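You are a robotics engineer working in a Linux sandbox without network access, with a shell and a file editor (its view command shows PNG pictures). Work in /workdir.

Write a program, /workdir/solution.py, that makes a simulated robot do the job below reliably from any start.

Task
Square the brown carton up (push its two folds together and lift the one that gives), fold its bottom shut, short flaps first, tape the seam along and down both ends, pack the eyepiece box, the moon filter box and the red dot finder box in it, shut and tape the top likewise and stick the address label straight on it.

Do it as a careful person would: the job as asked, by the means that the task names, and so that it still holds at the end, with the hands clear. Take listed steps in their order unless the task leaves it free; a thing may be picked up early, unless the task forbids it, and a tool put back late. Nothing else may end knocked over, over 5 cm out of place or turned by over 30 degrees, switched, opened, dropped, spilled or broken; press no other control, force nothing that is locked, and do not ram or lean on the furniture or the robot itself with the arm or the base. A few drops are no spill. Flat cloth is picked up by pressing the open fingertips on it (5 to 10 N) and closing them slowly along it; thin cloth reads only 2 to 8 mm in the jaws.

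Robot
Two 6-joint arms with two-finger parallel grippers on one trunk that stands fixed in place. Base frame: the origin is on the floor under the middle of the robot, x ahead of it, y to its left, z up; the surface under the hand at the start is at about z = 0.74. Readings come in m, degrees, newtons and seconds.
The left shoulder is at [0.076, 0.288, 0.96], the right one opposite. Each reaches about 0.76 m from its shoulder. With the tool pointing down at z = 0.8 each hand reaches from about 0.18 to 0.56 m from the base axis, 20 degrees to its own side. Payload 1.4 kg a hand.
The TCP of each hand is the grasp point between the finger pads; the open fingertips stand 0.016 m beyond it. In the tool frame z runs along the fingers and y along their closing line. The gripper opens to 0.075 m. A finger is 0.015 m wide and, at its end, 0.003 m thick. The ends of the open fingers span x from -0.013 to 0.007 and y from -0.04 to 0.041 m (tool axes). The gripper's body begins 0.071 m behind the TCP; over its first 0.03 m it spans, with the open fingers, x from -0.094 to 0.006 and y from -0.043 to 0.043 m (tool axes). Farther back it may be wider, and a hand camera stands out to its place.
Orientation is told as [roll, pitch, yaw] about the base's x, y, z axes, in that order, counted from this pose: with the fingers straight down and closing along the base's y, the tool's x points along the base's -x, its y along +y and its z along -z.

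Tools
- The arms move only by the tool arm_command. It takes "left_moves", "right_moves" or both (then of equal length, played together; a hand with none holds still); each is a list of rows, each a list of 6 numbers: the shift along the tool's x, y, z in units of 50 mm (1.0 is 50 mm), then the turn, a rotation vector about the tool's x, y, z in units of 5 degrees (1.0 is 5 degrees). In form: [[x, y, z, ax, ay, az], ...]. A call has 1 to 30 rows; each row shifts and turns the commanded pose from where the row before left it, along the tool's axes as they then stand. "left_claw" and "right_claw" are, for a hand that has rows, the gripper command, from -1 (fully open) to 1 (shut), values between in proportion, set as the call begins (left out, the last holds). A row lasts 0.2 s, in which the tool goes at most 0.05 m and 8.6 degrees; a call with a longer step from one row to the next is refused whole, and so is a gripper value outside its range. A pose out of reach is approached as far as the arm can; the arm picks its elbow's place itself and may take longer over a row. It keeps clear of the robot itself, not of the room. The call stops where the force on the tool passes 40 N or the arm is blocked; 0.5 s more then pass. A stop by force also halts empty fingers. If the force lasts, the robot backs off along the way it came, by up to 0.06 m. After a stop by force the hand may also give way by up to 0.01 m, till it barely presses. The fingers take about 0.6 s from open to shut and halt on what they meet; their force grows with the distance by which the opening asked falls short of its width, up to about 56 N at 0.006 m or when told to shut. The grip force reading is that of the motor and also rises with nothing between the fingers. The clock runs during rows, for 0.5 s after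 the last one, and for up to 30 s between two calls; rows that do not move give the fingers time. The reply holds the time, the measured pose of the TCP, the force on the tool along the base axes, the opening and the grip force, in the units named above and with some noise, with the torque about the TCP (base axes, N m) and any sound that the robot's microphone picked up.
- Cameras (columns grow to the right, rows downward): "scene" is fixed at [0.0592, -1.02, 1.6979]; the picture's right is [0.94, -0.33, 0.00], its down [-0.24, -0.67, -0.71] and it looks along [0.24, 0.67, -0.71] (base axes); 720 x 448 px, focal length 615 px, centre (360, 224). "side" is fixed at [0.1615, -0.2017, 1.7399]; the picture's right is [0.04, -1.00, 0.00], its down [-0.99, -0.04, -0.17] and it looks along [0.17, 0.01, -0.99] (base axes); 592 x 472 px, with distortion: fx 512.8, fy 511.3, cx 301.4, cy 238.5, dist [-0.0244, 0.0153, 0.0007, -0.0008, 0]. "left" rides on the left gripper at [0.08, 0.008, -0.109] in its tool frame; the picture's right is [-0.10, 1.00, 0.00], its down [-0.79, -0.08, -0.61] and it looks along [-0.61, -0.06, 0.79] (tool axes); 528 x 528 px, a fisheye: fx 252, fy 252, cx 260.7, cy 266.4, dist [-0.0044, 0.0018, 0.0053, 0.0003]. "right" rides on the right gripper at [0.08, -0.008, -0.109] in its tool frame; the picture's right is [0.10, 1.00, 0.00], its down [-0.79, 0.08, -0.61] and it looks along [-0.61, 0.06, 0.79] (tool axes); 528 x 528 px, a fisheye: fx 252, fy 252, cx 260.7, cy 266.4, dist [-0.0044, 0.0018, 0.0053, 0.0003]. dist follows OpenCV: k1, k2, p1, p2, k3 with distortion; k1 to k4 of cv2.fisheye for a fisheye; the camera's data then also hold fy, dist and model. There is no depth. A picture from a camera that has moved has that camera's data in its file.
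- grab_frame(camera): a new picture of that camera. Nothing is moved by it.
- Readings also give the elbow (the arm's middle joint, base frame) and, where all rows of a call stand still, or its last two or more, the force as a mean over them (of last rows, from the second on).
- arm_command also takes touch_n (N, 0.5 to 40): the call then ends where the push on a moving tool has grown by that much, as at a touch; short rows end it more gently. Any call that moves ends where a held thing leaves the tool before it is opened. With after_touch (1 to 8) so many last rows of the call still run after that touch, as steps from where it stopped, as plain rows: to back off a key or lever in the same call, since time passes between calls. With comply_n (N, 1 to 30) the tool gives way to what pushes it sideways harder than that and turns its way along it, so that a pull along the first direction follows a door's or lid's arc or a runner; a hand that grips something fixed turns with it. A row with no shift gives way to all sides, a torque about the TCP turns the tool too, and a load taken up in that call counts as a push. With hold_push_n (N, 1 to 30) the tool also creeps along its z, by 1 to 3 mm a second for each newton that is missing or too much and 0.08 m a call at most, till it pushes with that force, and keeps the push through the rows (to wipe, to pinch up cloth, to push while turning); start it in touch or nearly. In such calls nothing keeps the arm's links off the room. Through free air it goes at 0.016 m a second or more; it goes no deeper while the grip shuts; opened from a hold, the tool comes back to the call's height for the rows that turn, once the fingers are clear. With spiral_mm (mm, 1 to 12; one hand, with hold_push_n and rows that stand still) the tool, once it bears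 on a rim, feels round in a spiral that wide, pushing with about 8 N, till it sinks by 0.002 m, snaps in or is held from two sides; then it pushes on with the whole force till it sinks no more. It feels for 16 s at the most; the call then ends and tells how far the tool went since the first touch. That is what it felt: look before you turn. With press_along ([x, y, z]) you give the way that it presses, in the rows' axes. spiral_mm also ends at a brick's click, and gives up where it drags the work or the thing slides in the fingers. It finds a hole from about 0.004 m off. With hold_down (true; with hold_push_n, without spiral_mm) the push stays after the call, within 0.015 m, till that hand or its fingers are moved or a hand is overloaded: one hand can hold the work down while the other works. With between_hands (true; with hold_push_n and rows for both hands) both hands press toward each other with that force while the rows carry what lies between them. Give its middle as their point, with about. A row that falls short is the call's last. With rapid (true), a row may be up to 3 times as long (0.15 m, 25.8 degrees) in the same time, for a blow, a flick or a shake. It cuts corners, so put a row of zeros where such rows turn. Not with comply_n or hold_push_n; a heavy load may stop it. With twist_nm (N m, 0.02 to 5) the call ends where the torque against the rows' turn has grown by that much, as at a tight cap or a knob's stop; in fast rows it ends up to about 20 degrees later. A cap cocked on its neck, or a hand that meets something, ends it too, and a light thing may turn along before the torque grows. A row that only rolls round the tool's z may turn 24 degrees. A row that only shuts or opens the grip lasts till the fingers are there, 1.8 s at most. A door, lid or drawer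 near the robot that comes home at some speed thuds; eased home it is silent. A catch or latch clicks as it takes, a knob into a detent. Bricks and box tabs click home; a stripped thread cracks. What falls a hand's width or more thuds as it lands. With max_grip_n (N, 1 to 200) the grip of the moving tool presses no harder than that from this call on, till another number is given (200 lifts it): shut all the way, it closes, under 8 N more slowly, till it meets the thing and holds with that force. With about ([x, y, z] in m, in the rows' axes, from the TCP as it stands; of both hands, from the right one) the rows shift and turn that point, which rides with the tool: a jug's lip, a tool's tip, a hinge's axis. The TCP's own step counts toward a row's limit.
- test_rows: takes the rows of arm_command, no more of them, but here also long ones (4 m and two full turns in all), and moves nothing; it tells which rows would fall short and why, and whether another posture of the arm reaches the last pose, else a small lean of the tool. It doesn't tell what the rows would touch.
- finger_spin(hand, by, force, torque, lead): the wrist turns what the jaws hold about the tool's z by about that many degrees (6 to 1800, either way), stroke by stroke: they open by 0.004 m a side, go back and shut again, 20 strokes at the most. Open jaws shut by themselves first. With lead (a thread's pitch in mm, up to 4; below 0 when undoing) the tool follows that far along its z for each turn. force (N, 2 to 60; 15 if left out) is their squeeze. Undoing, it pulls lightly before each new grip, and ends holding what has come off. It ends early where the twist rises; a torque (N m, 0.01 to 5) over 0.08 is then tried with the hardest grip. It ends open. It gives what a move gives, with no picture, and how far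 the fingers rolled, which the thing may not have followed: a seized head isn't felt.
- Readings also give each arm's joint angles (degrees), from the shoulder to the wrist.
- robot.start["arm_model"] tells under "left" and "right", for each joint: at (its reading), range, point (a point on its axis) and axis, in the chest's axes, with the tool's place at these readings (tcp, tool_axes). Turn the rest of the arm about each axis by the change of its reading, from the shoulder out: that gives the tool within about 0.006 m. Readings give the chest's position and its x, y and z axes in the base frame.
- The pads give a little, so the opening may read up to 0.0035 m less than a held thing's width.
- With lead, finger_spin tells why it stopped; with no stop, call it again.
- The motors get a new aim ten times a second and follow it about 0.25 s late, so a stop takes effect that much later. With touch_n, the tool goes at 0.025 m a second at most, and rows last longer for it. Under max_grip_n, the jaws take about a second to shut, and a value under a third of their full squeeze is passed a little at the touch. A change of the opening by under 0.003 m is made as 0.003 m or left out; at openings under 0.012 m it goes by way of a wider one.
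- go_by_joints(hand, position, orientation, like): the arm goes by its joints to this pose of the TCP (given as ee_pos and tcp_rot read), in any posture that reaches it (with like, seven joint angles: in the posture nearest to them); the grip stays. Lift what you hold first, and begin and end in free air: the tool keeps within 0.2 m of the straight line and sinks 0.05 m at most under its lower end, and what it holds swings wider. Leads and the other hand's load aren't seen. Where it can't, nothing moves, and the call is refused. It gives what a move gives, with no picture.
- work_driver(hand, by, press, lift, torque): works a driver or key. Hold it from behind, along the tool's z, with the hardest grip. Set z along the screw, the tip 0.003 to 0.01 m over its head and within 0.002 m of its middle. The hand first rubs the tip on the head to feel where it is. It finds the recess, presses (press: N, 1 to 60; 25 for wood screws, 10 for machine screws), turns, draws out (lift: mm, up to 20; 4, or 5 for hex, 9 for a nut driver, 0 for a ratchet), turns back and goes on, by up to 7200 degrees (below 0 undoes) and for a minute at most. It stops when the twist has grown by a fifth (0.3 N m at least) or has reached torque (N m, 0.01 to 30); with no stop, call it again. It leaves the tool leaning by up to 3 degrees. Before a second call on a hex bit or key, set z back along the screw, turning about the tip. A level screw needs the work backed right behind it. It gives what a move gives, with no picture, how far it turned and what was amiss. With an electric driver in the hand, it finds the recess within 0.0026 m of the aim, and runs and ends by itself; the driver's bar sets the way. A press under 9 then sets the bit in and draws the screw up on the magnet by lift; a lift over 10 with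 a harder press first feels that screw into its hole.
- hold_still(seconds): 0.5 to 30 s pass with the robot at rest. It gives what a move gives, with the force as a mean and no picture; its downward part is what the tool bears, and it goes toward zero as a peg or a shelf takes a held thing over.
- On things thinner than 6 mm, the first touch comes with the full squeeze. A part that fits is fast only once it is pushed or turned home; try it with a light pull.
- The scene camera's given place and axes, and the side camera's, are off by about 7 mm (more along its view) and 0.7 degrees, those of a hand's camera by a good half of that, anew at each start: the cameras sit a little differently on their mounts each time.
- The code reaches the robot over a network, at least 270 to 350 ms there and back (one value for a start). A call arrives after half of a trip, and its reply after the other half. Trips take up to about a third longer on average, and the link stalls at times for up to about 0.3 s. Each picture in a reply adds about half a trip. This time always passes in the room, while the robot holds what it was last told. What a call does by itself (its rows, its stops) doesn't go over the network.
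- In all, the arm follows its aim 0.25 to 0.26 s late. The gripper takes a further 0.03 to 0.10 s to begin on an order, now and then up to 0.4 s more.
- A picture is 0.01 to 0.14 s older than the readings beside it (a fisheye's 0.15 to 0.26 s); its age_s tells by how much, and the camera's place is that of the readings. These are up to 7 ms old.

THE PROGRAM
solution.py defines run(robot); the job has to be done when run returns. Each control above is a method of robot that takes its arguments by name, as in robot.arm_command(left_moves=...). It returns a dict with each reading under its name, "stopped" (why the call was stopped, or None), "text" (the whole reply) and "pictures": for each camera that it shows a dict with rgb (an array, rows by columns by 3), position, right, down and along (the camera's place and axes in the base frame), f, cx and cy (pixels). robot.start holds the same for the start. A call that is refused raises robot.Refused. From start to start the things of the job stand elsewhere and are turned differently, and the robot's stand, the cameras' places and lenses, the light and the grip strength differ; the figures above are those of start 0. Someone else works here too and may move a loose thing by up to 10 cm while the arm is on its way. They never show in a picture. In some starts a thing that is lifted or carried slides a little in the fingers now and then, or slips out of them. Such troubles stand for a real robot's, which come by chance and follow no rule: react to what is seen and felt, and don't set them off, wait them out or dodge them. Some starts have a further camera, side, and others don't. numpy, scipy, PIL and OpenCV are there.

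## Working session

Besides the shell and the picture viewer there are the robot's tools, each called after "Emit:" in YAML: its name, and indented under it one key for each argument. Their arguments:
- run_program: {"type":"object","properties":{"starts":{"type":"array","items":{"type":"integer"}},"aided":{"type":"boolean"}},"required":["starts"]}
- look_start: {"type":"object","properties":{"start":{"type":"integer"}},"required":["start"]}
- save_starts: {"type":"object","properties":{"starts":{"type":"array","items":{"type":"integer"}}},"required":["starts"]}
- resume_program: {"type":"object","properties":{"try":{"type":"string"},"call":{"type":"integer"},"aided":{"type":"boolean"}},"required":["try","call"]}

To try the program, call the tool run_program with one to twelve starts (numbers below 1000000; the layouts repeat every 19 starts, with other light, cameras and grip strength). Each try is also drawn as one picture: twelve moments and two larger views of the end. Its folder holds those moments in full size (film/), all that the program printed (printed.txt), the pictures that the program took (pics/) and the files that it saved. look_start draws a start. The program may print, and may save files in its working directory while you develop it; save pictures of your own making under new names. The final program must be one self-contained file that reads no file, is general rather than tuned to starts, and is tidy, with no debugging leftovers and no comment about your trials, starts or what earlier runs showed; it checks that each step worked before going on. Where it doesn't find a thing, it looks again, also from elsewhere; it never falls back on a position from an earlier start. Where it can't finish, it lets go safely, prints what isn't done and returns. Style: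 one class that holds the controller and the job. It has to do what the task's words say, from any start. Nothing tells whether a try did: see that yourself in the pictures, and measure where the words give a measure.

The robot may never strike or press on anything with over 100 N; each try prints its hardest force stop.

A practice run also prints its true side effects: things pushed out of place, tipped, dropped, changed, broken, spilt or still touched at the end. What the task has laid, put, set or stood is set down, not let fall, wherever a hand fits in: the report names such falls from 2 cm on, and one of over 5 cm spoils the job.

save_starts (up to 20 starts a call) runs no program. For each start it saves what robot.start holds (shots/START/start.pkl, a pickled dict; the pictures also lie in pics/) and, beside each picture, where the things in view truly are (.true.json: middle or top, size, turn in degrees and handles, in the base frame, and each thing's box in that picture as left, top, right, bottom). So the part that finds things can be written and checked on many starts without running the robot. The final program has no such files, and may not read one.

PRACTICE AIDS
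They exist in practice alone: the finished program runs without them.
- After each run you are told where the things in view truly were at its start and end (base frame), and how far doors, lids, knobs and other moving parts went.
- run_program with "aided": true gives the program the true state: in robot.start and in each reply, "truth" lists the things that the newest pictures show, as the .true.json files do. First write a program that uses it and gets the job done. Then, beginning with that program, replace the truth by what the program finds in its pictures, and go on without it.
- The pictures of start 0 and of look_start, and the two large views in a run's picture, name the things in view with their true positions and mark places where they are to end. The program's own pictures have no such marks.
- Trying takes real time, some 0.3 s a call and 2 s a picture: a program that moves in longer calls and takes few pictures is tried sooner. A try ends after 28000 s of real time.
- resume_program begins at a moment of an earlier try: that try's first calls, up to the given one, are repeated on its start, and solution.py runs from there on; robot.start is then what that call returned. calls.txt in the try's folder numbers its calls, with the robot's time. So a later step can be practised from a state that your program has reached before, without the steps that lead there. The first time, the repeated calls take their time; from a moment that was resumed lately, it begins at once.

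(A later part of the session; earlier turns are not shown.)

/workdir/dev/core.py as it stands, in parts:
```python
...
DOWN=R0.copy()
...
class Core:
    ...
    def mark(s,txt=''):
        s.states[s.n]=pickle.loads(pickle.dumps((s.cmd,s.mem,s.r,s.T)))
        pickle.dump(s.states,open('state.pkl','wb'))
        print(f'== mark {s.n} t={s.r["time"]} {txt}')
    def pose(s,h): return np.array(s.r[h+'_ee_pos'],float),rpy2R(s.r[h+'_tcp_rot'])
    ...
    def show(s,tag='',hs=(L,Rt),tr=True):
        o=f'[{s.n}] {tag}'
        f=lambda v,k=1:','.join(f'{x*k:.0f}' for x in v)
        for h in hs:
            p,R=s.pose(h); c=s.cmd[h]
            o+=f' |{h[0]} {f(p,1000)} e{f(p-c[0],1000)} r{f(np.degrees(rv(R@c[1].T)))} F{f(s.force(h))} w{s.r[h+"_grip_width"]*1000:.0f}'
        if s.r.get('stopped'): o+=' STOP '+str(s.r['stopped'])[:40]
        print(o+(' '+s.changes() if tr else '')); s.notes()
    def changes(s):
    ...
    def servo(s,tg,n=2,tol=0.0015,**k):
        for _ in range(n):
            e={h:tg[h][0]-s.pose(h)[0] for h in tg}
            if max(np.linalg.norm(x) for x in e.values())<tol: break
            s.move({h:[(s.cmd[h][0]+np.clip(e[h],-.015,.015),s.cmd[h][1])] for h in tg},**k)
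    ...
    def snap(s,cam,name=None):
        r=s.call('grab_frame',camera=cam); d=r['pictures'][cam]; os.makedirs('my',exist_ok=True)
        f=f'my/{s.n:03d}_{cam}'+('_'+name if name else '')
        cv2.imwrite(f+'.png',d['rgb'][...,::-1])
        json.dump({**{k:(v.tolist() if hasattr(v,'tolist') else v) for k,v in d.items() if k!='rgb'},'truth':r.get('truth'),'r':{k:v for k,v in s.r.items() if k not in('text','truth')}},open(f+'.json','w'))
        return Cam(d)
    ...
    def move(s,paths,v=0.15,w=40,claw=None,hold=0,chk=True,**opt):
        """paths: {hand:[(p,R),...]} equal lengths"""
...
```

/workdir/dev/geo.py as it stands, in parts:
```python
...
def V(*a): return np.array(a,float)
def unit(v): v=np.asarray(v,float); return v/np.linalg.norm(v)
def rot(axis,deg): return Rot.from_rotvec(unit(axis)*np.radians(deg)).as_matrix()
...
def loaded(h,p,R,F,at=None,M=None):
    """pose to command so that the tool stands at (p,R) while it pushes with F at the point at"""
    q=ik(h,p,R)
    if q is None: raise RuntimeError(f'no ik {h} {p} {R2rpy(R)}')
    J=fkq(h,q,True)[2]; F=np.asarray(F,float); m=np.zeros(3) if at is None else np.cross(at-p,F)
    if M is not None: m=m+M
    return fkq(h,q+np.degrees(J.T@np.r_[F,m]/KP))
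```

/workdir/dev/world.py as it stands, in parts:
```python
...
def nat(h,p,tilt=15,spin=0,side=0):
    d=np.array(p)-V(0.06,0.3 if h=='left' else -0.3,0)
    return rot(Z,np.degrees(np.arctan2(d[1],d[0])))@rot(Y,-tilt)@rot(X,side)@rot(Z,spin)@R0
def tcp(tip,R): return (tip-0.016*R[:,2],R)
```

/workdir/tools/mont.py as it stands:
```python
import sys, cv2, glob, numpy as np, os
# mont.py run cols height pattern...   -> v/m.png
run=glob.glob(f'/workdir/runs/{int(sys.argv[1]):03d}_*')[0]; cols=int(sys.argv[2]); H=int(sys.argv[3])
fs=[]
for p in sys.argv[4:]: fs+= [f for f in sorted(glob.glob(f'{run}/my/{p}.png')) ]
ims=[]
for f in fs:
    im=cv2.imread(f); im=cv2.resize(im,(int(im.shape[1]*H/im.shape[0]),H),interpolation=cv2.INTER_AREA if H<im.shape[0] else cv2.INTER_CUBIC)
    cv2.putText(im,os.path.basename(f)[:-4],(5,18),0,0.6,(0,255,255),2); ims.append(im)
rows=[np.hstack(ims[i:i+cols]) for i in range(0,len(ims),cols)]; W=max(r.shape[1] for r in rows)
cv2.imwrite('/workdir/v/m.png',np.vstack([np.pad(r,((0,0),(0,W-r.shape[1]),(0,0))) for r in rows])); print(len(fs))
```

```bash
cd /workdir; cat dev/geo.py; cat dev/core.py
```

```text
import numpy as np, cv2
from scipy.spatial.transform import Rotation as Rot
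R0=np.diag([-1.,1.,-1.])
def V(*a): return np.array(a,float)
def unit(v): v=np.asarray(v,float); return v/np.linalg.norm(v)
def rot(axis,deg): return Rot.from_rotvec(unit(axis)*np.radians(deg)).as_matrix()
X,Y,Z=np.eye(3)
def rpy2R(r): return Rot.from_euler('xyz',r,degrees=True).as_matrix()@R0
def R2rpy(R): return Rot.from_matrix(R@R0).as_euler('xyz',degrees=True)
def frame(z,y=None,x=None):
    z=unit(z)
    if y is not None:
        y=unit(y-np.dot(y,z)*z); x=np.cross(y,z)
    else:
        x=unit(x-np.dot(x,z)*z); y=np.cross(z,x)
    return np.column_stack([x,y,z])
def rv(R): return Rot.from_matrix(R).as_rotvec()
def ang(Ra,Rb): return np.degrees(np.linalg.norm(rv(Ra.T@Rb)))
LIM=np.array([[-148,173],[-88,118],[2,175],[-88,88],[2,178],[-118,118]],float)
def ik(side,p,R,detail=False):
    """analytic joints (deg) or None"""
    s=1 if side=='left' else -1
    w=p-0.1663*R[:,2]-0.0440*R[:,0]
    d=w-V(0.06,0.3*s,0.96)
    az=np.arctan2(d[1],d[0]); er=V(np.cos(az),np.sin(az),0); et=V(-np.sin(az),np.cos(az),0)
    z=R[:,2]
    pitch=np.arctan2(z@er,z[2])%(2*np.pi)
    if pitch>np.radians(300): pitch-=2*np.pi
    u=er*np.sin(pitch)+Z*np.cos(pitch)
    side_=np.arcsin(np.clip(z@et,-1,1))
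    j4=V(d@er-0.02-0.074*np.sin(pitch), d[2]-0.074*np.cos(pitch))
    a,b=0.264,0.2522; D=np.linalg.norm(j4)
    c=(D*D-a*a-b*b)/(2*a*b)
    if abs(c)>1: return None
    e=np.arccos(c)
    q2=np.arctan2(j4[0],j4[1])-np.arctan2(b*np.sin(e),a+b*np.cos(e))
    q3=e+np.radians(13.75); q4=pitch-q2-q3
    x0=-np.cross(et,u)*-1   # tool x at zero roll
    y0=np.cross(z,x0)
    roll=np.arctan2(R[:,0]@y0,R[:,0]@x0)
    q=np.degrees([-s*az,q2,q3,q4,np.pi/2+s*side_,-s*roll])
    if detail:
        sh=V(0.06,0.3*s,0.96)+0.02*er
        return q,dict(sh=sh,el=sh+a*(er*np.sin(q2)+Z*np.cos(q2)),j4=w-0.074*u,w=w)
    return q
def margin(side,p,R):
    q=ik(side,p,R)
    if q is None: return -99
    return float(np.min(np.minimum(q-LIM[:,0],LIM[:,1]-q)))
def fk(model,q7):
    p=np.array(model['tcp']);R=np.array(model['tool_axes']).T
    u,_,vt=np.linalg.svd(R);R=u@vt
    for i in range(6,-1,-1):
        a=np.array(model['axis'][i])
        if not a.any(): continue
        M=rot(a,q7[i]-model['at'][i]);c=np.array(model['point'][i]);p=c+M@(p-c);R=M@R
    return p+V(0,0,0.96),R
class Cam:
    def __init__(s,d):
        s.pos=np.array(d['position'],float)
        R=np.column_stack([d['right'],d['down'],d['along']]).astype(float)
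        u,_,vt=np.linalg.svd(R); s.R=u@vt
        s.fx=d['f']; s.fy=d.get('fy',d['f']); s.cx=d['cx']; s.cy=d['cy']
        s.model=d.get('model','pin'); s.dist=np.array(d.get('dist',[0]*5),float); s.rgb=d.get('rgb')
    def proj(s,P):
        c=(np.asarray(P,float)-s.pos)@s.R; k=s.dist
        if s.model=='fisheye':
            r=np.hypot(c[...,0],c[...,1])+1e-12; t=np.arctan2(r,c[...,2]); t2=t*t
            m=t*(1+t2*(k[0]+t2*(k[1]+t2*(k[2]+t2*k[3]))))/r; x=c[...,0]*m; y=c[...,1]*m
        else:
            zz=np.maximum(c[...,2],1e-3); a=c[...,0]/zz; b=c[...,1]/zz; r2=np.minimum(a*a+b*b,2)
            m=1+r2*(k[0]+r2*(k[1]+r2*k[4]))
            x=a*m+2*k[2]*a*b+k[3]*(r2+2*a*a); y=b*m+k[2]*(r2+2*b*b)+2*k[3]*a*b
        return np.stack([x*s.fx+s.cx,y*s.fy+s.cy],-1)
    def ray(s,uv):
        uv=np.asarray(uv,float); x=(uv[...,0]-s.cx)/s.fx; y=(uv[...,1]-s.cy)/s.fy; k=s.dist
        if s.model=='fisheye':
            td=np.hypot(x,y)+1e-12; t=td.copy()
            for _ in range(8):
                t2=t*t; t=td/(1+t2*(k[0]+t2*(k[1]+t2*(k[2]+t2*k[3]))))
            c=np.stack([x/td*np.sin(t),y/td*np.sin(t),np.cos(t)],-1)
        else:
            a,b=x.copy(),y.copy()
            for _ in range(6):
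                r2=a*a+b*b; m=1+r2*(k[0]+r2*(k[1]+r2*k[4]))
                a,b=(x-2*k[2]*a*b-k[3]*(r2+2*a*a))/m,(y-k[2]*(r2+2*b*b)-2*k[3]*a*b)/m
            c=np.stack([a,b,np.ones_like(a)],-1); c/=np.linalg.norm(c,axis=-1,keepdims=True)
        return c@s.R.T
    def hit(s,uv,z):
        d=s.ray(uv); return s.pos+d*((z-s.pos[2])/d[...,2])[...,None]
    def ortho(s,z,x0,x1,y0,y1,res):
        xs=np.arange(x1,x0,-res); ys=np.arange(y1,y0,-res)
        P=np.stack([*np.meshgrid(xs,ys,indexing='ij'),np.full((len(xs),len(ys)),z)],-1)
        uv=s.proj(P).astype(np.float32)
        return cv2.remap(s.rgb,uv[...,0],uv[...,1],cv2.INTER_CUBIC)
def loadcam(path):
    import json
    d=json.load(open(path.replace('.png','.json'))); d['rgb']=cv2.imread(path)[...,::-1].copy(); return Cam(d)
def fkq(side,q,jac=False):
    """analytic FK from six joint angles (deg); jac: 6x6 per radian"""
    s=1 if side=='left' else -1
    q=np.radians(q); az=-s*q[0]; er=V(np.cos(az),np.sin(az),0); et=V(-np.sin(az),np.cos(az),0)
    dirn=lambda a: er*np.sin(a)+Z*np.cos(a)
    b=V(0.06,0.3*s,0.96); sh=b+0.02*er; el=sh+0.264*dirn(q[1]); j4=el+0.2522*dirn(q[1]+q[2]-np.radians(13.75))
    u=dirn(q[1]+q[2]+q[3]); w=j4+0.074*u; sd=s*(q[4]-np.pi/2); z=u*np.cos(sd)+et*np.sin(sd)
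    x0=np.cross(et,u); y0=np.cross(z,x0); r=-s*q[5]; x=x0*np.cos(r)+y0*np.sin(r)
    R=np.column_stack([x,np.cross(z,x),z]); p=w+0.1663*z+0.044*x
    if not jac: return p,R
    ax=[-s*Z,et,et,et,s*np.cross(u,et),-s*z]; pt=[b,sh,el,j4,w,w]
    return p,R,np.array([np.r_[np.cross(a,p-c),a] for a,c in zip(ax,pt)]).T
def readlog(run):
    import pickle,glob
    f=open(glob.glob(f'/workdir/runs/{run:03d}_*')[0]+'/log.pkl','rb'); o=[]
    while True:
        try: o.append(pickle.load(f))
        except EOFError: return o
KP=V(80,80,80,10,10,10)
def loaded(h,p,R,F,at=None,M=None):
    """pose to command so that the tool stands at (p,R) while it pushes with F at the point at"""
    q=ik(h,p,R)
    if q is None: raise RuntimeError(f'no ik {h} {p} {R2rpy(R)}')
    J=fkq(h,q,True)[2]; F=np.asarray(F,float); m=np.zeros(3) if at is None else np.cross(at-p,F)
    if M is not None: m=m+M
    return fkq(h,q+np.degrees(J.T@np.r_[F,m]/KP))
import sys, os, pickle, json, time
sys.path.insert(0,'/workdir/dev')
from world import *
np.set_printoptions(precision=3,suppress=True,linewidth=160)
L,Rt='left','right'
DOWN=R0.copy()
def down(yaw=0,pitch=0,roll=0): return rpy2R([roll,pitch,yaw])
class Core:
    def __init__(s,robot):
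        s.robot=robot; s.n=0; s.T={}
        s.take(robot.start)
        s.cmd={h:s.pose(h) for h in (L,Rt)} if 'left_ee_pos' in robot.start else {}
        s.mem={}
        f='/workdir/dev/resume.txt'
        if robot.start.get('time',1)>0.01 and os.path.exists(f):
            tr,n=open(f).read().split(); 
            st=pickle.load(open(f'/workdir/runs/{tr}/state.pkl','rb'))[int(n)]
            s.cmd,s.mem,s.r,s.T=st; s.n=int(n); s.take(robot.start)
        s.states={}; s.start_n=s.n
    def take(s,r):
        if 'left_ee_pos' in r: s.r={k:v for k,v in r.items() if k!='pictures'}
        for t in r.get('truth',[]) or []: s.T[t['name'].replace('brown carton ','')]=t
        s.seen=[t['name'].replace('brown carton ','') for t in r.get('truth',[]) or []]
    def call(s,name,**k):
        r=getattr(s.robot,name)(**k); s.n+=1; s.take(r)
        if name!='grab_frame':
            with open('log.pkl','ab') as f: pickle.dump((s.n,name,dict(s.cmd),s.r),f)
        return r
    def mark(s,txt=''):
        s.states[s.n]=pickle.loads(pickle.dumps((s.cmd,s.mem,s.r,s.T)))
        pickle.dump(s.states,open('state.pkl','wb'))
        print(f'== mark {s.n} t={s.r["time"]} {txt}')
    def pose(s,h): return np.array(s.r[h+'_ee_pos'],float),rpy2R(s.r[h+'_tcp_rot'])
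    def force(s,h): return np.array(s.r.get(h+'_mean force',s.r[h+'_force']))
    def show(s,tag='',hs=(L,Rt),tr=True):
        o=f'[{s.n}] {tag}'
        f=lambda v,k=1:','.join(f'{x*k:.0f}' for x in v)
        for h in hs:
            p,R=s.pose(h); c=s.cmd[h]
            o+=f' |{h[0]} {f(p,1000)} e{f(p-c[0],1000)} r{f(np.degrees(rv(R@c[1].T)))} F{f(s.force(h))} w{s.r[h+"_grip_width"]*1000:.0f}'
        if s.r.get('stopped'): o+=' STOP '+str(s.r['stopped'])[:40]
        print(o+(' '+s.changes() if tr else '')); s.notes()
    def changes(s):
        last=s.__dict__.setdefault('_last',{}); o=[]
        for k in s.seen:
            t=s.T[k]
            if k in('inside','back wall') : continue
            v=(round(t['now']),) if 'now' in t else (*[round(x*1000) for x in t['centre']],round(t['yaw']),t['tilt'])
            n='W' if k.endswith('wall') else (k[0]+k.split()[1][0].upper() if 'now' in t else {'brown carton':'C','red tape gun':'G'}.get(k,k[:5]))
            if n not in last and not s.start_n: last[n]=v
            if n not in last or max(abs(a-b) for a,b in zip(v,last[n]))>1: o.append(n+'='+','.join(map(str,v))); last[n]=v
        return ' '.join(o)
    def servo(s,tg,n=2,tol=0.0015,**k):
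        for _ in range(n):
            e={h:tg[h][0]-s.pose(h)[0] for h in tg}
            if max(np.linalg.norm(x) for x in e.values())<tol: break
            s.move({h:[(s.cmd[h][0]+np.clip(e[h],-.015,.015),s.cmd[h][1])] for h in tg},**k)
    def notes(s):
        for l in s.r['text'].split('\n'):
            if not l.startswith(('time','left_','right_','chest','left joints allow','right joints allow','stops so far')): print('     >',l[:250])
    def snap(s,cam,name=None):
        r=s.call('grab_frame',camera=cam); d=r['pictures'][cam]; os.makedirs('my',exist_ok=True)
        f=f'my/{s.n:03d}_{cam}'+('_'+name if name else '')
        cv2.imwrite(f+'.png',d['rgb'][...,::-1])
        json.dump({**{k:(v.tolist() if hasattr(v,'tolist') else v) for k,v in d.items() if k!='rgb'},'truth':r.get('truth'),'r':{k:v for k,v in s.r.items() if k not in('text','truth')}},open(f+'.json','w'))
        return Cam(d)
    def angles(s):
        print('   truth:',{k.replace(' flap','').replace('bottom','B').replace('top','T'):s.T[k]['now'] for k in s.seen if 'now' in s.T[k]}, [(k,s.T[k]['centre'],s.T[k]['yaw'],s.T[k]['tilt']) for k in s.seen if k in('brown carton','red tape gun')])
    def move(s,paths,v=0.15,w=40,claw=None,hold=0,chk=True,**opt):
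        """paths: {hand:[(p,R),...]} equal lengths"""
        hs=list(paths); cur={h:s.cmd[h] for h in hs}; seq={h:[] for h in hs}
        for i in range(len(paths[hs[0]])):
            n=1
            for h in hs:
                p,R=paths[h][i]; n=max(n,np.ceil(np.linalg.norm(p-cur[h][0])/(v*.2)-1e-6),np.ceil(ang(cur[h][1],R)/(w*.2)-1e-6))
            for h in hs:
                p,R=paths[h][i]; p0,Ra=cur[h]; d=rv(Ra.T@R)
                for k in range(1,int(n)+1): seq[h].append((p0+(p-p0)*k/n,Ra@Rot.from_rotvec(d*k/n).as_matrix()))
                cur[h]=(np.array(p,float),R)
        for h in hs: seq[h]+= [seq[h][-1]]*hold
        N=len(seq[hs[0]])
        for h in hs:
            m=[margin(h,*x) for x in seq[h]]
            if min(m)<0: i=int(np.argmin(m)); raise RuntimeError(f'unreachable {h} row {i}/{N} {seq[h][i][0]} {R2rpy(seq[h][i][1])} q={ik(h,*seq[h][i])}')
            obs={**truth_obs(s.T),**s.mem.get('obs',{})}
            for k_ in s.mem.get('ignore',()): obs.pop(k_,None)
            wd=s.r[h+'_grip_width'] if not claw or h not in claw else (1-claw[h])*0.0375
            if chk:
                o={}
                for x in seq[h][::-2]:
                    for k_,v_ in clear(h,*x,wd,obs).items(): o[k_]=min(o.get(k_,9),v_-(0.015 if k_.endswith(('plate','baseL','baseR')) else 0))
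                if min(o.values())<0.004: print(f'   !! {s.n} {h} {worst(o)}')
        if chk:
            wds={h:s.r[h+'_grip_width'] for h in (L,Rt)}
            d=min(between(*[hand(h,*(seq[h][i] if h in hs else s.cmd[h]),wds[h]) for h in (L,Rt)]) for i in range(N-1,-1,-3))
            if d<0.01: print(f'   !! {s.n} arms {d*1000:.0f}')
        for a in range(0,N,30):
            k=dict(opt)
            for h in hs:
                rows=[]; p0,Ra=s.cmd[h]
                for p,R in seq[h][a:a+30]:
                    rows.append([float(x) for x in np.r_[Ra.T@(p-p0)/0.05,np.degrees(rv(Ra.T@R))/5]]); p0,Ra=p,R
                k[h+'_moves']=rows; s.cmd[h]=(p0,Ra)
                if claw and h in claw and a==0: k[h+'_claw']=float(claw[h])
            r=s.call('arm_command',**k)
            if r['stopped']:
                for h in hs: s.cmd[h]=s.pose(h)
                return False
            if 'out of reach' in r['text']:
                s.notes()
                for h in hs: s.cmd[h]=s.pose(h)
                raise RuntimeError('out of reach')
        return True
    def to(s,h,p,R=None,**k):
        if 'claw' in k: k['claw']={h:k['claw']}
        return s.move({h:[(np.array(p,float),s.cmd[h][1] if R is None else R)]},**k)
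    def by(s,h,d,**k): return s.to(h,s.cmd[h][0]+np.array(d),**k)
    def grip(s,h,c,hold=3,**k): return s.move({h:[s.cmd[h]]},claw={h:c},hold=hold,**k)
    def jgo(s,h,p,R):
        r=s.call('go_by_joints',hand=h,position=[float(x) for x in p],orientation=[float(x) for x in R2rpy(R)]); s.cmd[h]=(np.array(p,float),R); return r
```

```bash
cd /workdir; cat dev/world.py; cat dev/dry.py; ls tools dev runs; cat tools/*.sh
```

```text
from geo import *
def _line(a,b,r0,r1,n): return np.c_[np.linspace(a,b,n),np.linspace(r0,r1,n)]
def _finger():
    o=[]
    for t in np.linspace(0,1,9):
        z=0.0145-t*0.0725; th=0.003+0.023*t; x0=-0.010-0.083*t**1.25; r=th/2
        for x in np.linspace(0.007-r,x0+min(r,0.006),max(2,int(np.ceil((0.007-x0)/max(0.008,r))))): o.append([x,r,z,r if x>-0.05 else min(r,0.009)])
    return np.array(o)
FING=_finger()
BODY=np.vstack([[[x,y,-0.074,0.014] for x in np.linspace(-0.008,-0.081,5) for y in np.linspace(-0.034,0.034,5)],_line(V(-.044,0,-.1),V(-.044,0,-.17),.03,.03,5)])
CAMB=np.vstack([_line(V(-.01,0,-.121),V(.07,0,-.12),.008,.008,7),[[.088,0,-.117,.019]]])
def hand(h,p,R,w,arm=True):
    """dict of sphere arrays"""
    f=np.vstack([FING+[0,w/2,0,0],FING*[1,-1,1,1]-[0,w/2,0,0]]); c=CAMB+[0,0.008 if h=='left' else -0.008,0,0]
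    T=lambda S:np.c_[p+S[:,:3]@R.T,S[:,3]]
    o={'fing':T(f),'body':T(BODY),'cam':T(c)}
    if arm:
        r=ik(h,p,R,True)
        if r is None: return o
        q,d=r; u=unit(d['w']-d['j4']); er=unit((d['sh']-V(0.06,0.3 if h=='left' else -0.3,0.96))); et=np.cross(Z,er); out=np.cross(u,et)
        fa=unit(d['j4']-d['el']); up=np.cross(fa,et); k=d['el']+0.06*rot(et,13.75)@up
        o['wrist']=np.vstack([_line(d['w']+0.045*out,d['w']+0.072*out,.034,.034,3),_line(d['j4'],d['w']+0.05*out-0.02*u,.036,.034,4)])
        o['fore']=np.vstack([_line(k,d['j4'],.042,.034,10),_line(d['el'],k,.045,.045,2)])
        o['upper']=_line(d['sh'],d['el'],.045,.045,9)
    return o
def box(c,half,R=np.eye(3)): return ('b',np.array(c,float),np.array(half,float),R)
def cyl(c,r,hh,R=np.eye(3)): return ('c',np.array(c,float),V(r,hh),R)
def sd(S,ob):
    kind,c,half,R=ob; l=(S[:,:3]-c)@R
    d=(np.abs(l) if kind=='b' else np.c_[np.hypot(l[:,0],l[:,1]),np.abs(l[:,2])])-half
    return np.linalg.norm(np.maximum(d,0),axis=1)+np.minimum(d.max(1),0)-S[:,3]
def gun_parts(c,R):
    return {'roll':cyl(c+R@V(.036,.010,0),.052,.027,R),'handle':box(c+R@V(-.088,-.018,0),[.065,.011,.016],R),'roller':cyl(c+R@V(.1415,-.05,0),.012,.027,R),'nose':box(c+R@V(.108,-.028,0),[.03,.016,.027],R@rot(Z,-50))}
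def gun_spheres(c,R):
    S=[[.036+.03*np.cos(a),.01+.03*np.sin(a),z,.022] for a in np.arange(0,6.28,.52) for z in(-.008,.008)]+[[x,-.018,0,.016] for x in np.arange(-.14,-.02,.02)]+[[.1415,-.05,z,.012] for z in(-.015,0,.015)]
    S=np.array(S); return np.c_[c+S[:,:3]@R.T,S[:,3]]
ROBOT={'plate':box([.03,0,.8175],[.13,.42,.0275]),'pole':cyl([0,0,1.2],.03,.36),'baseL':cyl([.06,.3,.9],.05,.09),'baseR':cyl([.06,-.3,.9],.05,.09)}
def card(x,y,yaw=0):
    R=rot(Z,yaw); return box(V(x,y,.74)+R@V(.075,0,.125),[.002,.235,.146],R@rot(Y,31))
def truth_obs(T):
    o={}
    for k in('eyepiece box','moon filter box','red dot finder box','goods board','label feeder'):
        if k in T: o[k[:5]]=box(T[k]['centre'],np.array(T[k]['size'])/2,rot(Z,T[k]['yaw']))
    if 'label feeder' not in T and 'address label' in T:
        t=T['address label']; R=rot(Z,t['yaw']); o['label']=box(V(*t['centre'][:2],.777)+R@V(0,.014,0),[.06,.072,.0375],R)
    if 'red tape gun' in T and T['red tape gun']['centre'][2]<0.772: o.update(gun_parts(np.array(T['red tape gun']['centre']),rot(Z,T['red tape gun']['yaw'])))
    return o
def clear(h,p,R,w,obs,table=True,robot=True):
    H=hand(h,p,R,w); o={}
    for part,S in H.items():
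        if table and part!='fing': o[part+'/table']=(S[:,2]-S[:,3]).min()-0.74
        for n,ob in list(obs.items())+(list(ROBOT.items()) if robot and part not in('upper',) else []):
            if part=='fore' and n.startswith('base'): continue
            o[part+'/'+n]=sd(S,ob).min()
    return o
def worst(o,n=2): return ' '.join(f'{k}:{v*1000:.0f}' for k,v in sorted(o.items(),key=lambda x:x[1])[:n])
def between(A,B):
    A=np.vstack(list(A.values())) if isinstance(A,dict) else A; B=np.vstack(list(B.values())) if isinstance(B,dict) else B
    return (np.linalg.norm(A[:,None,:3]-B[None,:,:3],axis=2)-A[:,None,3]-B[None,:,3]).min()
def nat(h,p,tilt=15,spin=0,side=0):
    d=np.array(p)-V(0.06,0.3 if h=='left' else -0.3,0)
    return rot(Z,np.degrees(np.arctan2(d[1],d[0])))@rot(Y,-tilt)@rot(X,side)@rot(Z,spin)@R0
def tcp(tip,R): return (tip-0.016*R[:,2],R)
# dry.py START  |  dry.py RUN CALL (also arms dev/resume.txt)
import sys, os, glob, json, pickle, runpy
sys.path.insert(0,'/workdir/dev')
from geo import *
class Fake:
    class Refused(Exception): pass
    def __init__(s,a):
        if len(a)==1:
            n=int(a[0]); s.start=pickle.load(open(f'/workdir/shots/{n}/start.pkl','rb')); T={}
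            for f in glob.glob(f'/workdir/shots/{n}/pics/*.true.json'):
                for t in json.load(open(f))['things']: T[t['name']]=t
            G={4:(.46,-.439,0),5:(.458,-.504,6),2:(.39,-.428,-6),18:(.394,-.478,1)}.get(n)
            if G: T['red tape gun']={'name':'red tape gun','centre':[G[0],G[1],.769],'yaw':G[2],'tilt':0}
            s.start['truth']=list(T.values()); s.pics=s.start['pictures']
        else:
            run=os.path.basename(glob.glob(f'/workdir/runs/{int(a[0]):03d}_*')[0]); open('/workdir/dev/resume.txt','w').write(f'{run} {a[1]}'); print('resume',run,a[1])
            st=pickle.load(open(f'/workdir/runs/{run}/state.pkl','rb'))[int(a[1])]; s.start=dict(st[2]); s.start['pictures']={}
            s.pics=pickle.load(open(f'/workdir/shots/{int(run.split("start")[1].split("_")[0])%19}/start.pkl','rb'))['pictures']
        s.r=dict(s.start); s.P={h:(np.array(s.r[h+'_ee_pos']),rpy2R(s.r[h+'_tcp_rot'])) for h in('left','right')}
        if len(a)>1: s.P=dict(st[0])
    def rep(s):
        r=dict(s.r); r['pictures']={}; r['stopped']=None; r['text']=''
        for h,(p,R) in s.P.items(): r[h+'_ee_pos']=list(p); r[h+'_tcp_rot']=list(R2rpy(R))
        return r
    def arm_command(s,**k):
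        for h in('left','right'):
            rows=k.get(h+'_moves',[]); assert len(rows)<=30
            for row in rows:
                p,R=s.P[h]; row=np.array(row); assert np.linalg.norm(row[:3])<=1.0001 and np.linalg.norm(row[3:])*5<=8.6 or k.get('rapid'),row
                s.P[h]=(p+R@row[:3]*.05,R@Rot.from_rotvec(np.radians(row[3:]*5)).as_matrix())
        s.r['time']+=0.85+0.2*max(len(k.get(h+'_moves',[])) for h in s.P)
        return s.rep()
    def go_by_joints(s,hand,position,orientation,like=None): s.P[hand]=(np.array(position),rpy2R(orientation)); s.r['time']+=3; return s.rep()
    def hold_still(s,seconds): s.r['time']+=seconds; return s.rep()
    def grab_frame(s,camera): r=s.rep(); r['pictures']={camera:s.pics[camera]}; return r
os.makedirs('/tmp/dry',exist_ok=True); os.chdir('/tmp/dry')
import io, contextlib
f=Fake(sys.argv[1:]); buf=io.StringIO()
try:
    with contextlib.redirect_stdout(buf): runpy.run_path('/workdir/solution.py')['run'](f)
    print('dry ok, t=',round(f.r['time'],1))
except Exception as e:
    import traceback; print(traceback.format_exception(e)[-1][-300:],[l.split("\n")[0][-40:] for l in traceback.format_exception(e)[:-1] if "workdir" in l][1:])

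print('\n'.join(l for l in buf.getvalue().split('\n') if '!!' in l or l.startswith('#'))[:2500])
dev:
__pycache__
core.py
dry.py
geo.py
resume.txt
world.py

runs:
002_start4
003_start4
004_start5
005_start5
006_start2
007_start2
008_start2
009_start2
010_start18
011_start18

tools:
mont.py
p.sh
tips.py
up.py
#!/bin/bash
# print the printed.txt of the newest (or given) run
if [ -n "$1" ]; then d=$(ls -d /workdir/runs/$(printf %03d $1)_*); else d=$(ls -d /workdir/runs/* | tail -1); fi
echo $d; cut -c1-330 $d/printed.txt
```

View /workdir/start0/pics/000_scene.png

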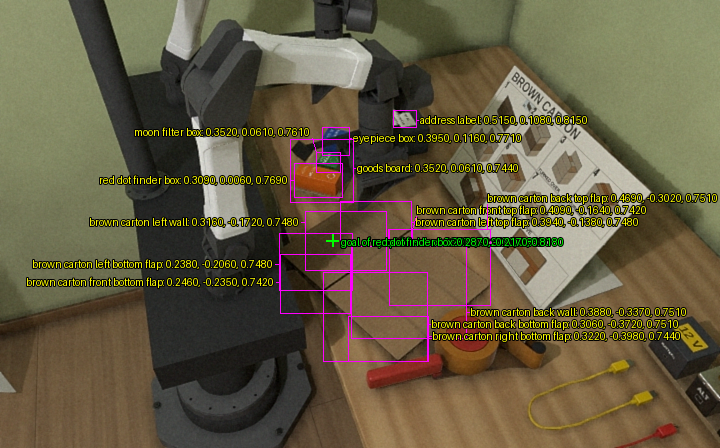

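```bash
cd /workdir; ls shots/4 shots/4/pics runs/011_start18 runs/011_start18/*/ | head -80; python -c "
import json
d=json.load(open('shots/4/pics/'+[f for f in __import__('os').listdir('shots/4/pics') if 'side.true' in f][0]))
for t in d['things']: print(t)
print({k:v for k,v in d.items() if k!='things'})"
```

```text
runs/011_start18:
calls.txt
film
film.png
log.pkl
pics
printed.txt
solution.py

runs/011_start18/film/:
00_0s.png
01_0s.png
02_0s.png
03_6s.png
04_6s.png
05_6s.png
06_6s.png
07_6s.png
08_6s.png
09_6s.png
10_6s.png
11_6s.png

runs/011_start18/pics/:
000_left.json
000_left.png
000_right.json
000_right.png
000_scene.json
000_scene.png
000_side.json
000_side.png

shots/4:
pics
start.pkl

shots/4/pics:
000_left.json
000_left.png
000_left.true.json
000_right.json
000_right.png
000_right.true.json
000_scene.json
000_scene.png
000_scene.true.json
000_side.json
000_side.png
000_side.true.json
{'name': 'brown carton', 'centre': [0.44, -0.12, 0.742], 'size': [0.21, 0.101, 0.004], 'yaw': -90.0, 'tilt': 0, 'foot_top_z': [0.74, 0.743]}
{'name': 'eyepiece box', 'centre': [0.439, 0.325, 0.771], 'size': [0.044, 0.075, 0.044], 'yaw': -99.0, 'tilt': 0, 'foot_top_z': [0.749, 0.793], 'box': [88, 127, 115, 158]}
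{'name': 'brown carton inside', 'top': [0.395, -0.12, 0.818], 'size': [0.198, 0.138], 'yaw': -90.0}
{'name': 'moon filter box', 'centre': [0.428, 0.256, 0.761], 'size': [0.045, 0.05, 0.025], 'yaw': -99.0, 'tilt': 0, 'foot_top_z': [0.749, 0.774], 'box': [117, 145, 156, 186]}
{'name': 'red dot finder box', 'centre': [0.417, 0.187, 0.769], 'size': [0.04, 0.1, 0.04], 'yaw': -99.0, 'tilt': 0, 'foot_top_z': [0.749, 0.789], 'box': [129, 157, 193, 220]}
{'name': 'address label', 'centre': [0.564, 0.16, 0.815], 'size': [0.076, 0.114, 0.0], 'yaw': -90.0, 'tilt': 0, 'foot_top_z': [0.814, 0.816], 'box': [184, 85, 260, 154]}
{'name': 'brown carton left bottom flap', 'centre': [0.355, -0.09, 0.748], 'handles': [[0.325, -0.114, 0.749]], 'moves': 'turns', 'axis': [0.0, -1.0, 0.03], 'pivot': [0.393, -0.09, 0.748], 'now': 0.0, 'shut_open': [90.0, 0.0], 'box': [227, 293, 326, 352]}
{'name': 'brown carton front bottom flap', 'centre': [0.351, -0.12, 0.742], 'handles': [[0.321, -0.086, 0.742]], 'moves': 'turns', 'axis': [0.0, 1.0, 0.0], 'pivot': [0.389, -0.12, 0.742], 'now': 0.0, 'shut_open': [90.0, 0.0], 'box': [225, 304, 332, 376]}
{'name': 'goods board', 'centre': [0.428, 0.256, 0.744], 'size': [0.19, 0.12, 0.009], 'yaw': -99.0, 'tilt': 0, 'foot_top_z': [0.74, 0.749], 'box': [76, 129, 199, 227]}
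{'name': 'brown carton left wall', 'centre': [0.44, -0.09, 0.748], 'moves': 'turns', 'axis': [-1.0, 0.0, 0.0], 'pivot': [0.44, -0.165, 0.749], 'now': 2.0, 'shut_open': [90.0, 0.0], 'box': [306, 243, 359, 314]}
{'name': 'brown carton back bottom flap', 'centre': [0.351, -0.27, 0.751], 'handles': [[0.322, -0.304, 0.751]], 'moves': 'turns', 'axis': [0.0, -1.0, 0.0], 'pivot': [0.389, -0.27, 0.751], 'now': 0.0, 'shut_open': [90.0, 0.0], 'box': [303, 317, 441, 431]}
{'name': 'brown carton right bottom flap', 'centre': [0.355, -0.3, 0.744], 'handles': [[0.325, -0.276, 0.744]], 'moves': 'turns', 'axis': [0.0, 1.0, -0.03], 'pivot': [0.393, -0.3, 0.744], 'now': -0.0, 'shut_open': [90.0, 0.0]}
{'name': 'brown carton back wall', 'centre': [0.44, -0.27, 0.751], 'moves': 'turns', 'axis': [-1.0, 0.0, 0.0], 'pivot': [0.44, -0.375, 0.749], 'now': 178.0, 'shut_open': [90.0, 0.0], 'box': [326, 265, 474, 390]}
{'name': 'brown carton left top flap', 'centre': [0.525, -0.09, 0.748], 'handles': [[0.555, -0.09, 0.748]], 'moves': 'turns', 'axis': [0.0, 1.0, -0.03], 'pivot': [0.487, -0.09, 0.748], 'now': 0.0, 'shut_open': [90.0, 0.0], 'box': [311, 190, 381, 266]}
{'name': 'brown carton front top flap', 'centre': [0.529, -0.12, 0.742], 'handles': [[0.559, -0.12, 0.742]], 'moves': 'turns', 'axis': [0.0, -1.0, 0.0], 'pivot': [0.491, -0.12, 0.742], 'now': 0.0, 'shut_open': [90.0, 0.0], 'box': [311, 188, 384, 266]}
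{'name': 'brown carton right wall', 'centre': [0.44, -0.3, 0.744], 'moves': 'turns', 'axis': [-1.0, 0.0, 0.0], 'pivot': [0.44, -0.225, 0.743], 'now': 2.0, 'shut_open': [90.0, 0.0]}
{'time_s': 0.0}
```

```bash
cd /workdir; cat > solution.py <<'EOF'
import sys; sys.path.insert(0,'/workdir/dev')
from core import *
def run(robot):
    s=Core(robot); s.changes()
    def fr():
        t=s.T['brown carton']; c=V(*t['centre'][:2],0.74); yaw=t['yaw']
        ex=rot(Z,yaw)@X; return c-0.105*ex,c+0.255*ex,ex,rot(Z,yaw+90)
    A,C,ex,Ry=fr(); R=Ry@rot(Y,-10)@DOWN
    pl=A+0.06*ex+0.01*Z; pr=C-0.06*ex+0.012*Z
    Q=nat(L,pl,30)
    s.move({L:[tcp(pl+0.09*Z,Q),tcp(pl+0.02*Z,Q)],Rt:[tcp(pr+0.09*Z,R),tcp(pr+0.02*Z,R)]},claw={L:1,Rt:1})
    s.move({L:[tcp(pl-0.005*Z,Q)],Rt:[tcp(pr-0.005*Z,R)]},v=0.03)
    d=V(-0.03,0.07,0); F=-6*Z
    s.move({L:[loaded(L,*tcp(pl,Q),F)],Rt:[loaded(Rt,*tcp(pr,R),F)]},v=0.05); s.show('press')
    F=F+3*unit(d)
    s.move({L:[loaded(L,*tcp(pl+d,Q),F)],Rt:[loaded(Rt,*tcp(pr+d,R),F)]},v=0.06); s.show('drag')
    s.move({L:[tcp(pl+d,Q),tcp(pl+d+0.03*Z,Q)],Rt:[tcp(pr+d,R),tcp(pr+d+0.03*Z,R)]},v=0.1); s.show('off')
    s.snap(Rt); s.snap(L); s.snap('scene')
    s.mark()
EOF
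python dev/dry.py 4
```

```text
dry ok, t= 11.7
```

Emit:
run_program:
  starts: [4]
  aided: true

```text
start 4: the program ran to its end; ended at 13 s after 8 calls; force stops 0; side effects: none; picture: runs/012_start4/film.png
truly, at the start (base frame, m): brown carton middle [0.44, -0.12, 0.742], turned -90.0 degrees; eyepiece box middle [0.439, 0.325, 0.771], turned -99.0 degrees; brown carton inside top [0.395, -0.12, 0.818], turned -90.0 degrees; moon filter box middle [0.428, 0.256, 0.761], turned -99.0 degrees; red dot finder box middle [0.417, 0.187, 0.769], turned -99.0 degrees; address label middle [0.564, 0.16, 0.815], turned -90.0 degrees; brown carton left bottom flap middle [0.355, -0.09, 0.748], turned to 0.0 degrees (shut 90.0, open 0.0); brown carton front bottom flap middle [0.351, -0.12, 0.742], turned to 0.0 degrees (shut 90.0, open 0.0); goods board middle [0.428, 0.256, 0.744], turned -99.0 degrees; brown carton left wall middle [0.44, -0.09, 0.748], turned to 2.0 degrees (shut 90.0, open 0.0); brown carton back bottom flap middle [0.351, -0.27, 0.751], turned to 0.0 degrees (shut 90.0, open 0.0); brown carton right bottom flap middle [0.355, -0.3, 0.744], turned to -0.0 degrees (shut 90.0, open 0.0); brown carton back wall middle [0.44, -0.27, 0.751], turned to 178.0 degrees (shut 90.0, open 0.0); brown carton left top flap middle [0.525, -0.09, 0.748], turned to 0.0 degrees (shut 90.0, open 0.0); brown carton front top flap middle [0.529, -0.12, 0.742], turned to 0.0 degrees (shut 90.0, open 0.0); brown carton right wall middle [0.44, -0.3, 0.744], turned to 2.0 degrees (shut 90.0, open 0.0)
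truly, at the end (base frame, m): brown carton middle [0.41, -0.062, 0.742], turned -89.0 degrees; eyepiece box middle [0.439, 0.325, 0.771], turned -99.0 degrees; brown carton inside top [0.366, -0.062, 0.818], turned -89.0 degrees; moon filter box middle [0.428, 0.256, 0.761], turned -99.0 degrees; red dot finder box middle [0.417, 0.187, 0.769], turned -99.0 degrees; address label middle [0.564, 0.16, 0.815], turned -90.0 degrees; brown carton right wall middle [0.413, -0.242, 0.744], turned to 2.0 degrees (shut 90.0, open 0.0); brown carton left wall middle [0.41, -0.032, 0.748], turned to 2.0 degrees (shut 90.0, open 0.0); brown carton back wall middle [0.413, -0.212, 0.751], turned to 178.0 degrees (shut 90.0, open 0.0); brown carton right bottom flap middle [0.328, -0.243, 0.744], turned to -0.0 degrees (shut 90.0, open 0.0); brown carton left bottom flap middle [0.325, -0.033, 0.748], turned to 0.0 degrees (shut 90.0, open 0.0); brown carton back bottom flap middle [0.324, -0.213, 0.751], turned to 0.0 degrees (shut 90.0, open 0.0); brown carton left top flap middle [0.495, -0.03, 0.748], turned to 0.0 degrees (shut 90.0, open 0.0); brown carton right top flap middle [0.498, -0.24, 0.744], turned to -0.0 degrees (shut 90.0, open 0.0); brown carton front bottom flap middle [0.321, -0.063, 0.742], turned to 0.1 degrees (shut 90.0, open 0.0); brown carton back top flap middle [0.502, -0.21, 0.751], turned to 0.0 degrees (shut 90.0, open 0.0)
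truly, parts that move: brown carton left bottom flap turns from 90 (shut) to 0 (open) degrees: 0 at the start, 0 to 0 on the way, 0 at the end; brown carton front bottom flap turns from 90 (shut) to 0 (open) degrees: 0 at the start, 0 to 0.1 on the way, 0.1 at the end; brown carton left wall turns from 90 (shut) to 0 (open) degrees: 2 at the start, 2 to 2 on the way, 2 at the end; brown carton back bottom flap turns from 90 (shut) to 0 (open) degrees: 0 at the start, 0 to 0 on the way, 0 at the end; brown carton right bottom flap turns from 90 (shut) to 0 (open) degrees: -0 at the start, -0 to -0 on the way, -0 at the end; brown carton back wall turns from 90 (shut) to 0 (open) degrees: 178 at the start, 178 to 178 on the way, 178 at the end; brown carton left top flap turns from 90 (shut) to 0 (open) degrees: 0 at the start, 0 to 0 on the way, 0 at the end; brown carton front top flap turns from 90 (shut) to 0 (open) degrees: 0 at the start, 0 to 0.1 on the way, 0.1 at the end
[3] press |l 437,-70,768 e22,-21,32 r-5,-5,0 F1,-1,5 w0 |r 440,-315,768 e14,-0,12 r-0,-3,-0 F1,1,5 w0 
[4] drag |l 407,-6,766 e35,-44,33 r-9,-8,-1 F1,-4,6 w0 |r 412,-249,768 e23,-14,11 r-3,-5,-0 F2,-2,6 w0 C=411,-63,742,-89,0
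[5] off |l 399,1,785 e-5,0,-9 r0,1,-0 F-0,1,-1 w0 |r 402,-248,790 e-6,-3,-7 r-1,1,0 F-1,-0,-1 w0 
== mark 8 t=11.4
```

```bash
cd /workdir; python tools/mont.py 12 3 520 '*' ; cat > solution.py <<'EOF'
import sys; sys.path.insert(0,'/workdir/dev')
from core import *
def run(robot):
    s=Core(robot); s.changes()
    def fr():
        t=s.T['brown carton']; c=V(*t['centre'][:2],0.74); yaw=t['yaw']
        ex=rot(Z,yaw)@X; return c-0.105*ex,c+0.255*ex,ex,rot(Z,yaw+90)
    A,C,ex,Ry=fr()
    RL=Ry@rot(X,-30)@rot(Y,-5)@DOWN; RR=Ry@rot(X,30)@rot(Y,-10)@DOWN
    s.move({L:[tcp(A-0.018*ex+0.03*Z,RL)],Rt:[tcp(C+0.018*ex+0.03*Z,RR)]})
    s.move({L:[tcp(A-0.018*ex-0.008*Z,RL)],Rt:[tcp(C+0.018*ex-0.008*Z,RR)]},v=0.035); s.show('down')
    dz={h:s.pose(h)[0][2]+0.016*s.pose(h)[1][2,2]-0.74 for h in (L,Rt)}; s.mem.update(dz=dz,A=A,C=C,ex=ex,Ry=Ry); print(dz)
    A=A+dz[L]*Z; C=C+dz[Rt]*Z
    s.servo({L:tcp(A-0.012*ex+0.000*Z,RL),Rt:tcp(C+0.012*ex+0.005*Z,RR)},n=3,tol=0.001); s.show('up')
    s.move({L:[(s.cmd[L][0]+0.016*ex,RL)],Rt:[(s.cmd[Rt][0]-0.016*ex,RR)]},v=0.03); s.show('touch'); s.snap(L); s.snap(Rt); s.mark()
    A=s.pose(L)[0]+0.016*RL[:,2]; C=s.pose(Rt)[0]+0.016*RR[:,2]
    for F,r,z in ((6,30,0),(14,30,0),(14,30,.015),(20,30,.02),(26,30,.02),(26,22,.02),(26,16,.02),(26,10,.02),(26,4,.02)):
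        RR=Ry@rot(X,r)@rot(Y,-10)@DOWN; u=unit(C+z*Z-A)
        s.move({L:[loaded(L,*tcp(A,RL),F*u-2*Z,A)],Rt:[loaded(Rt,*tcp(C+z*Z,RR),-F*u+0.5*Z,C+z*Z)]},v=0.05,w=12,hold=1,chk=False); s.show(f'F{F} r{r} W={s.T["left wall"]["now"]}'); 
        if s.T['left wall']['now']>10: break
    s.mark(); s.snap(L); s.snap(Rt)
EOF
python dev/dry.py 12 8
```

```text
3
resume 012_start4 8
dry ok, t= 33.6
```

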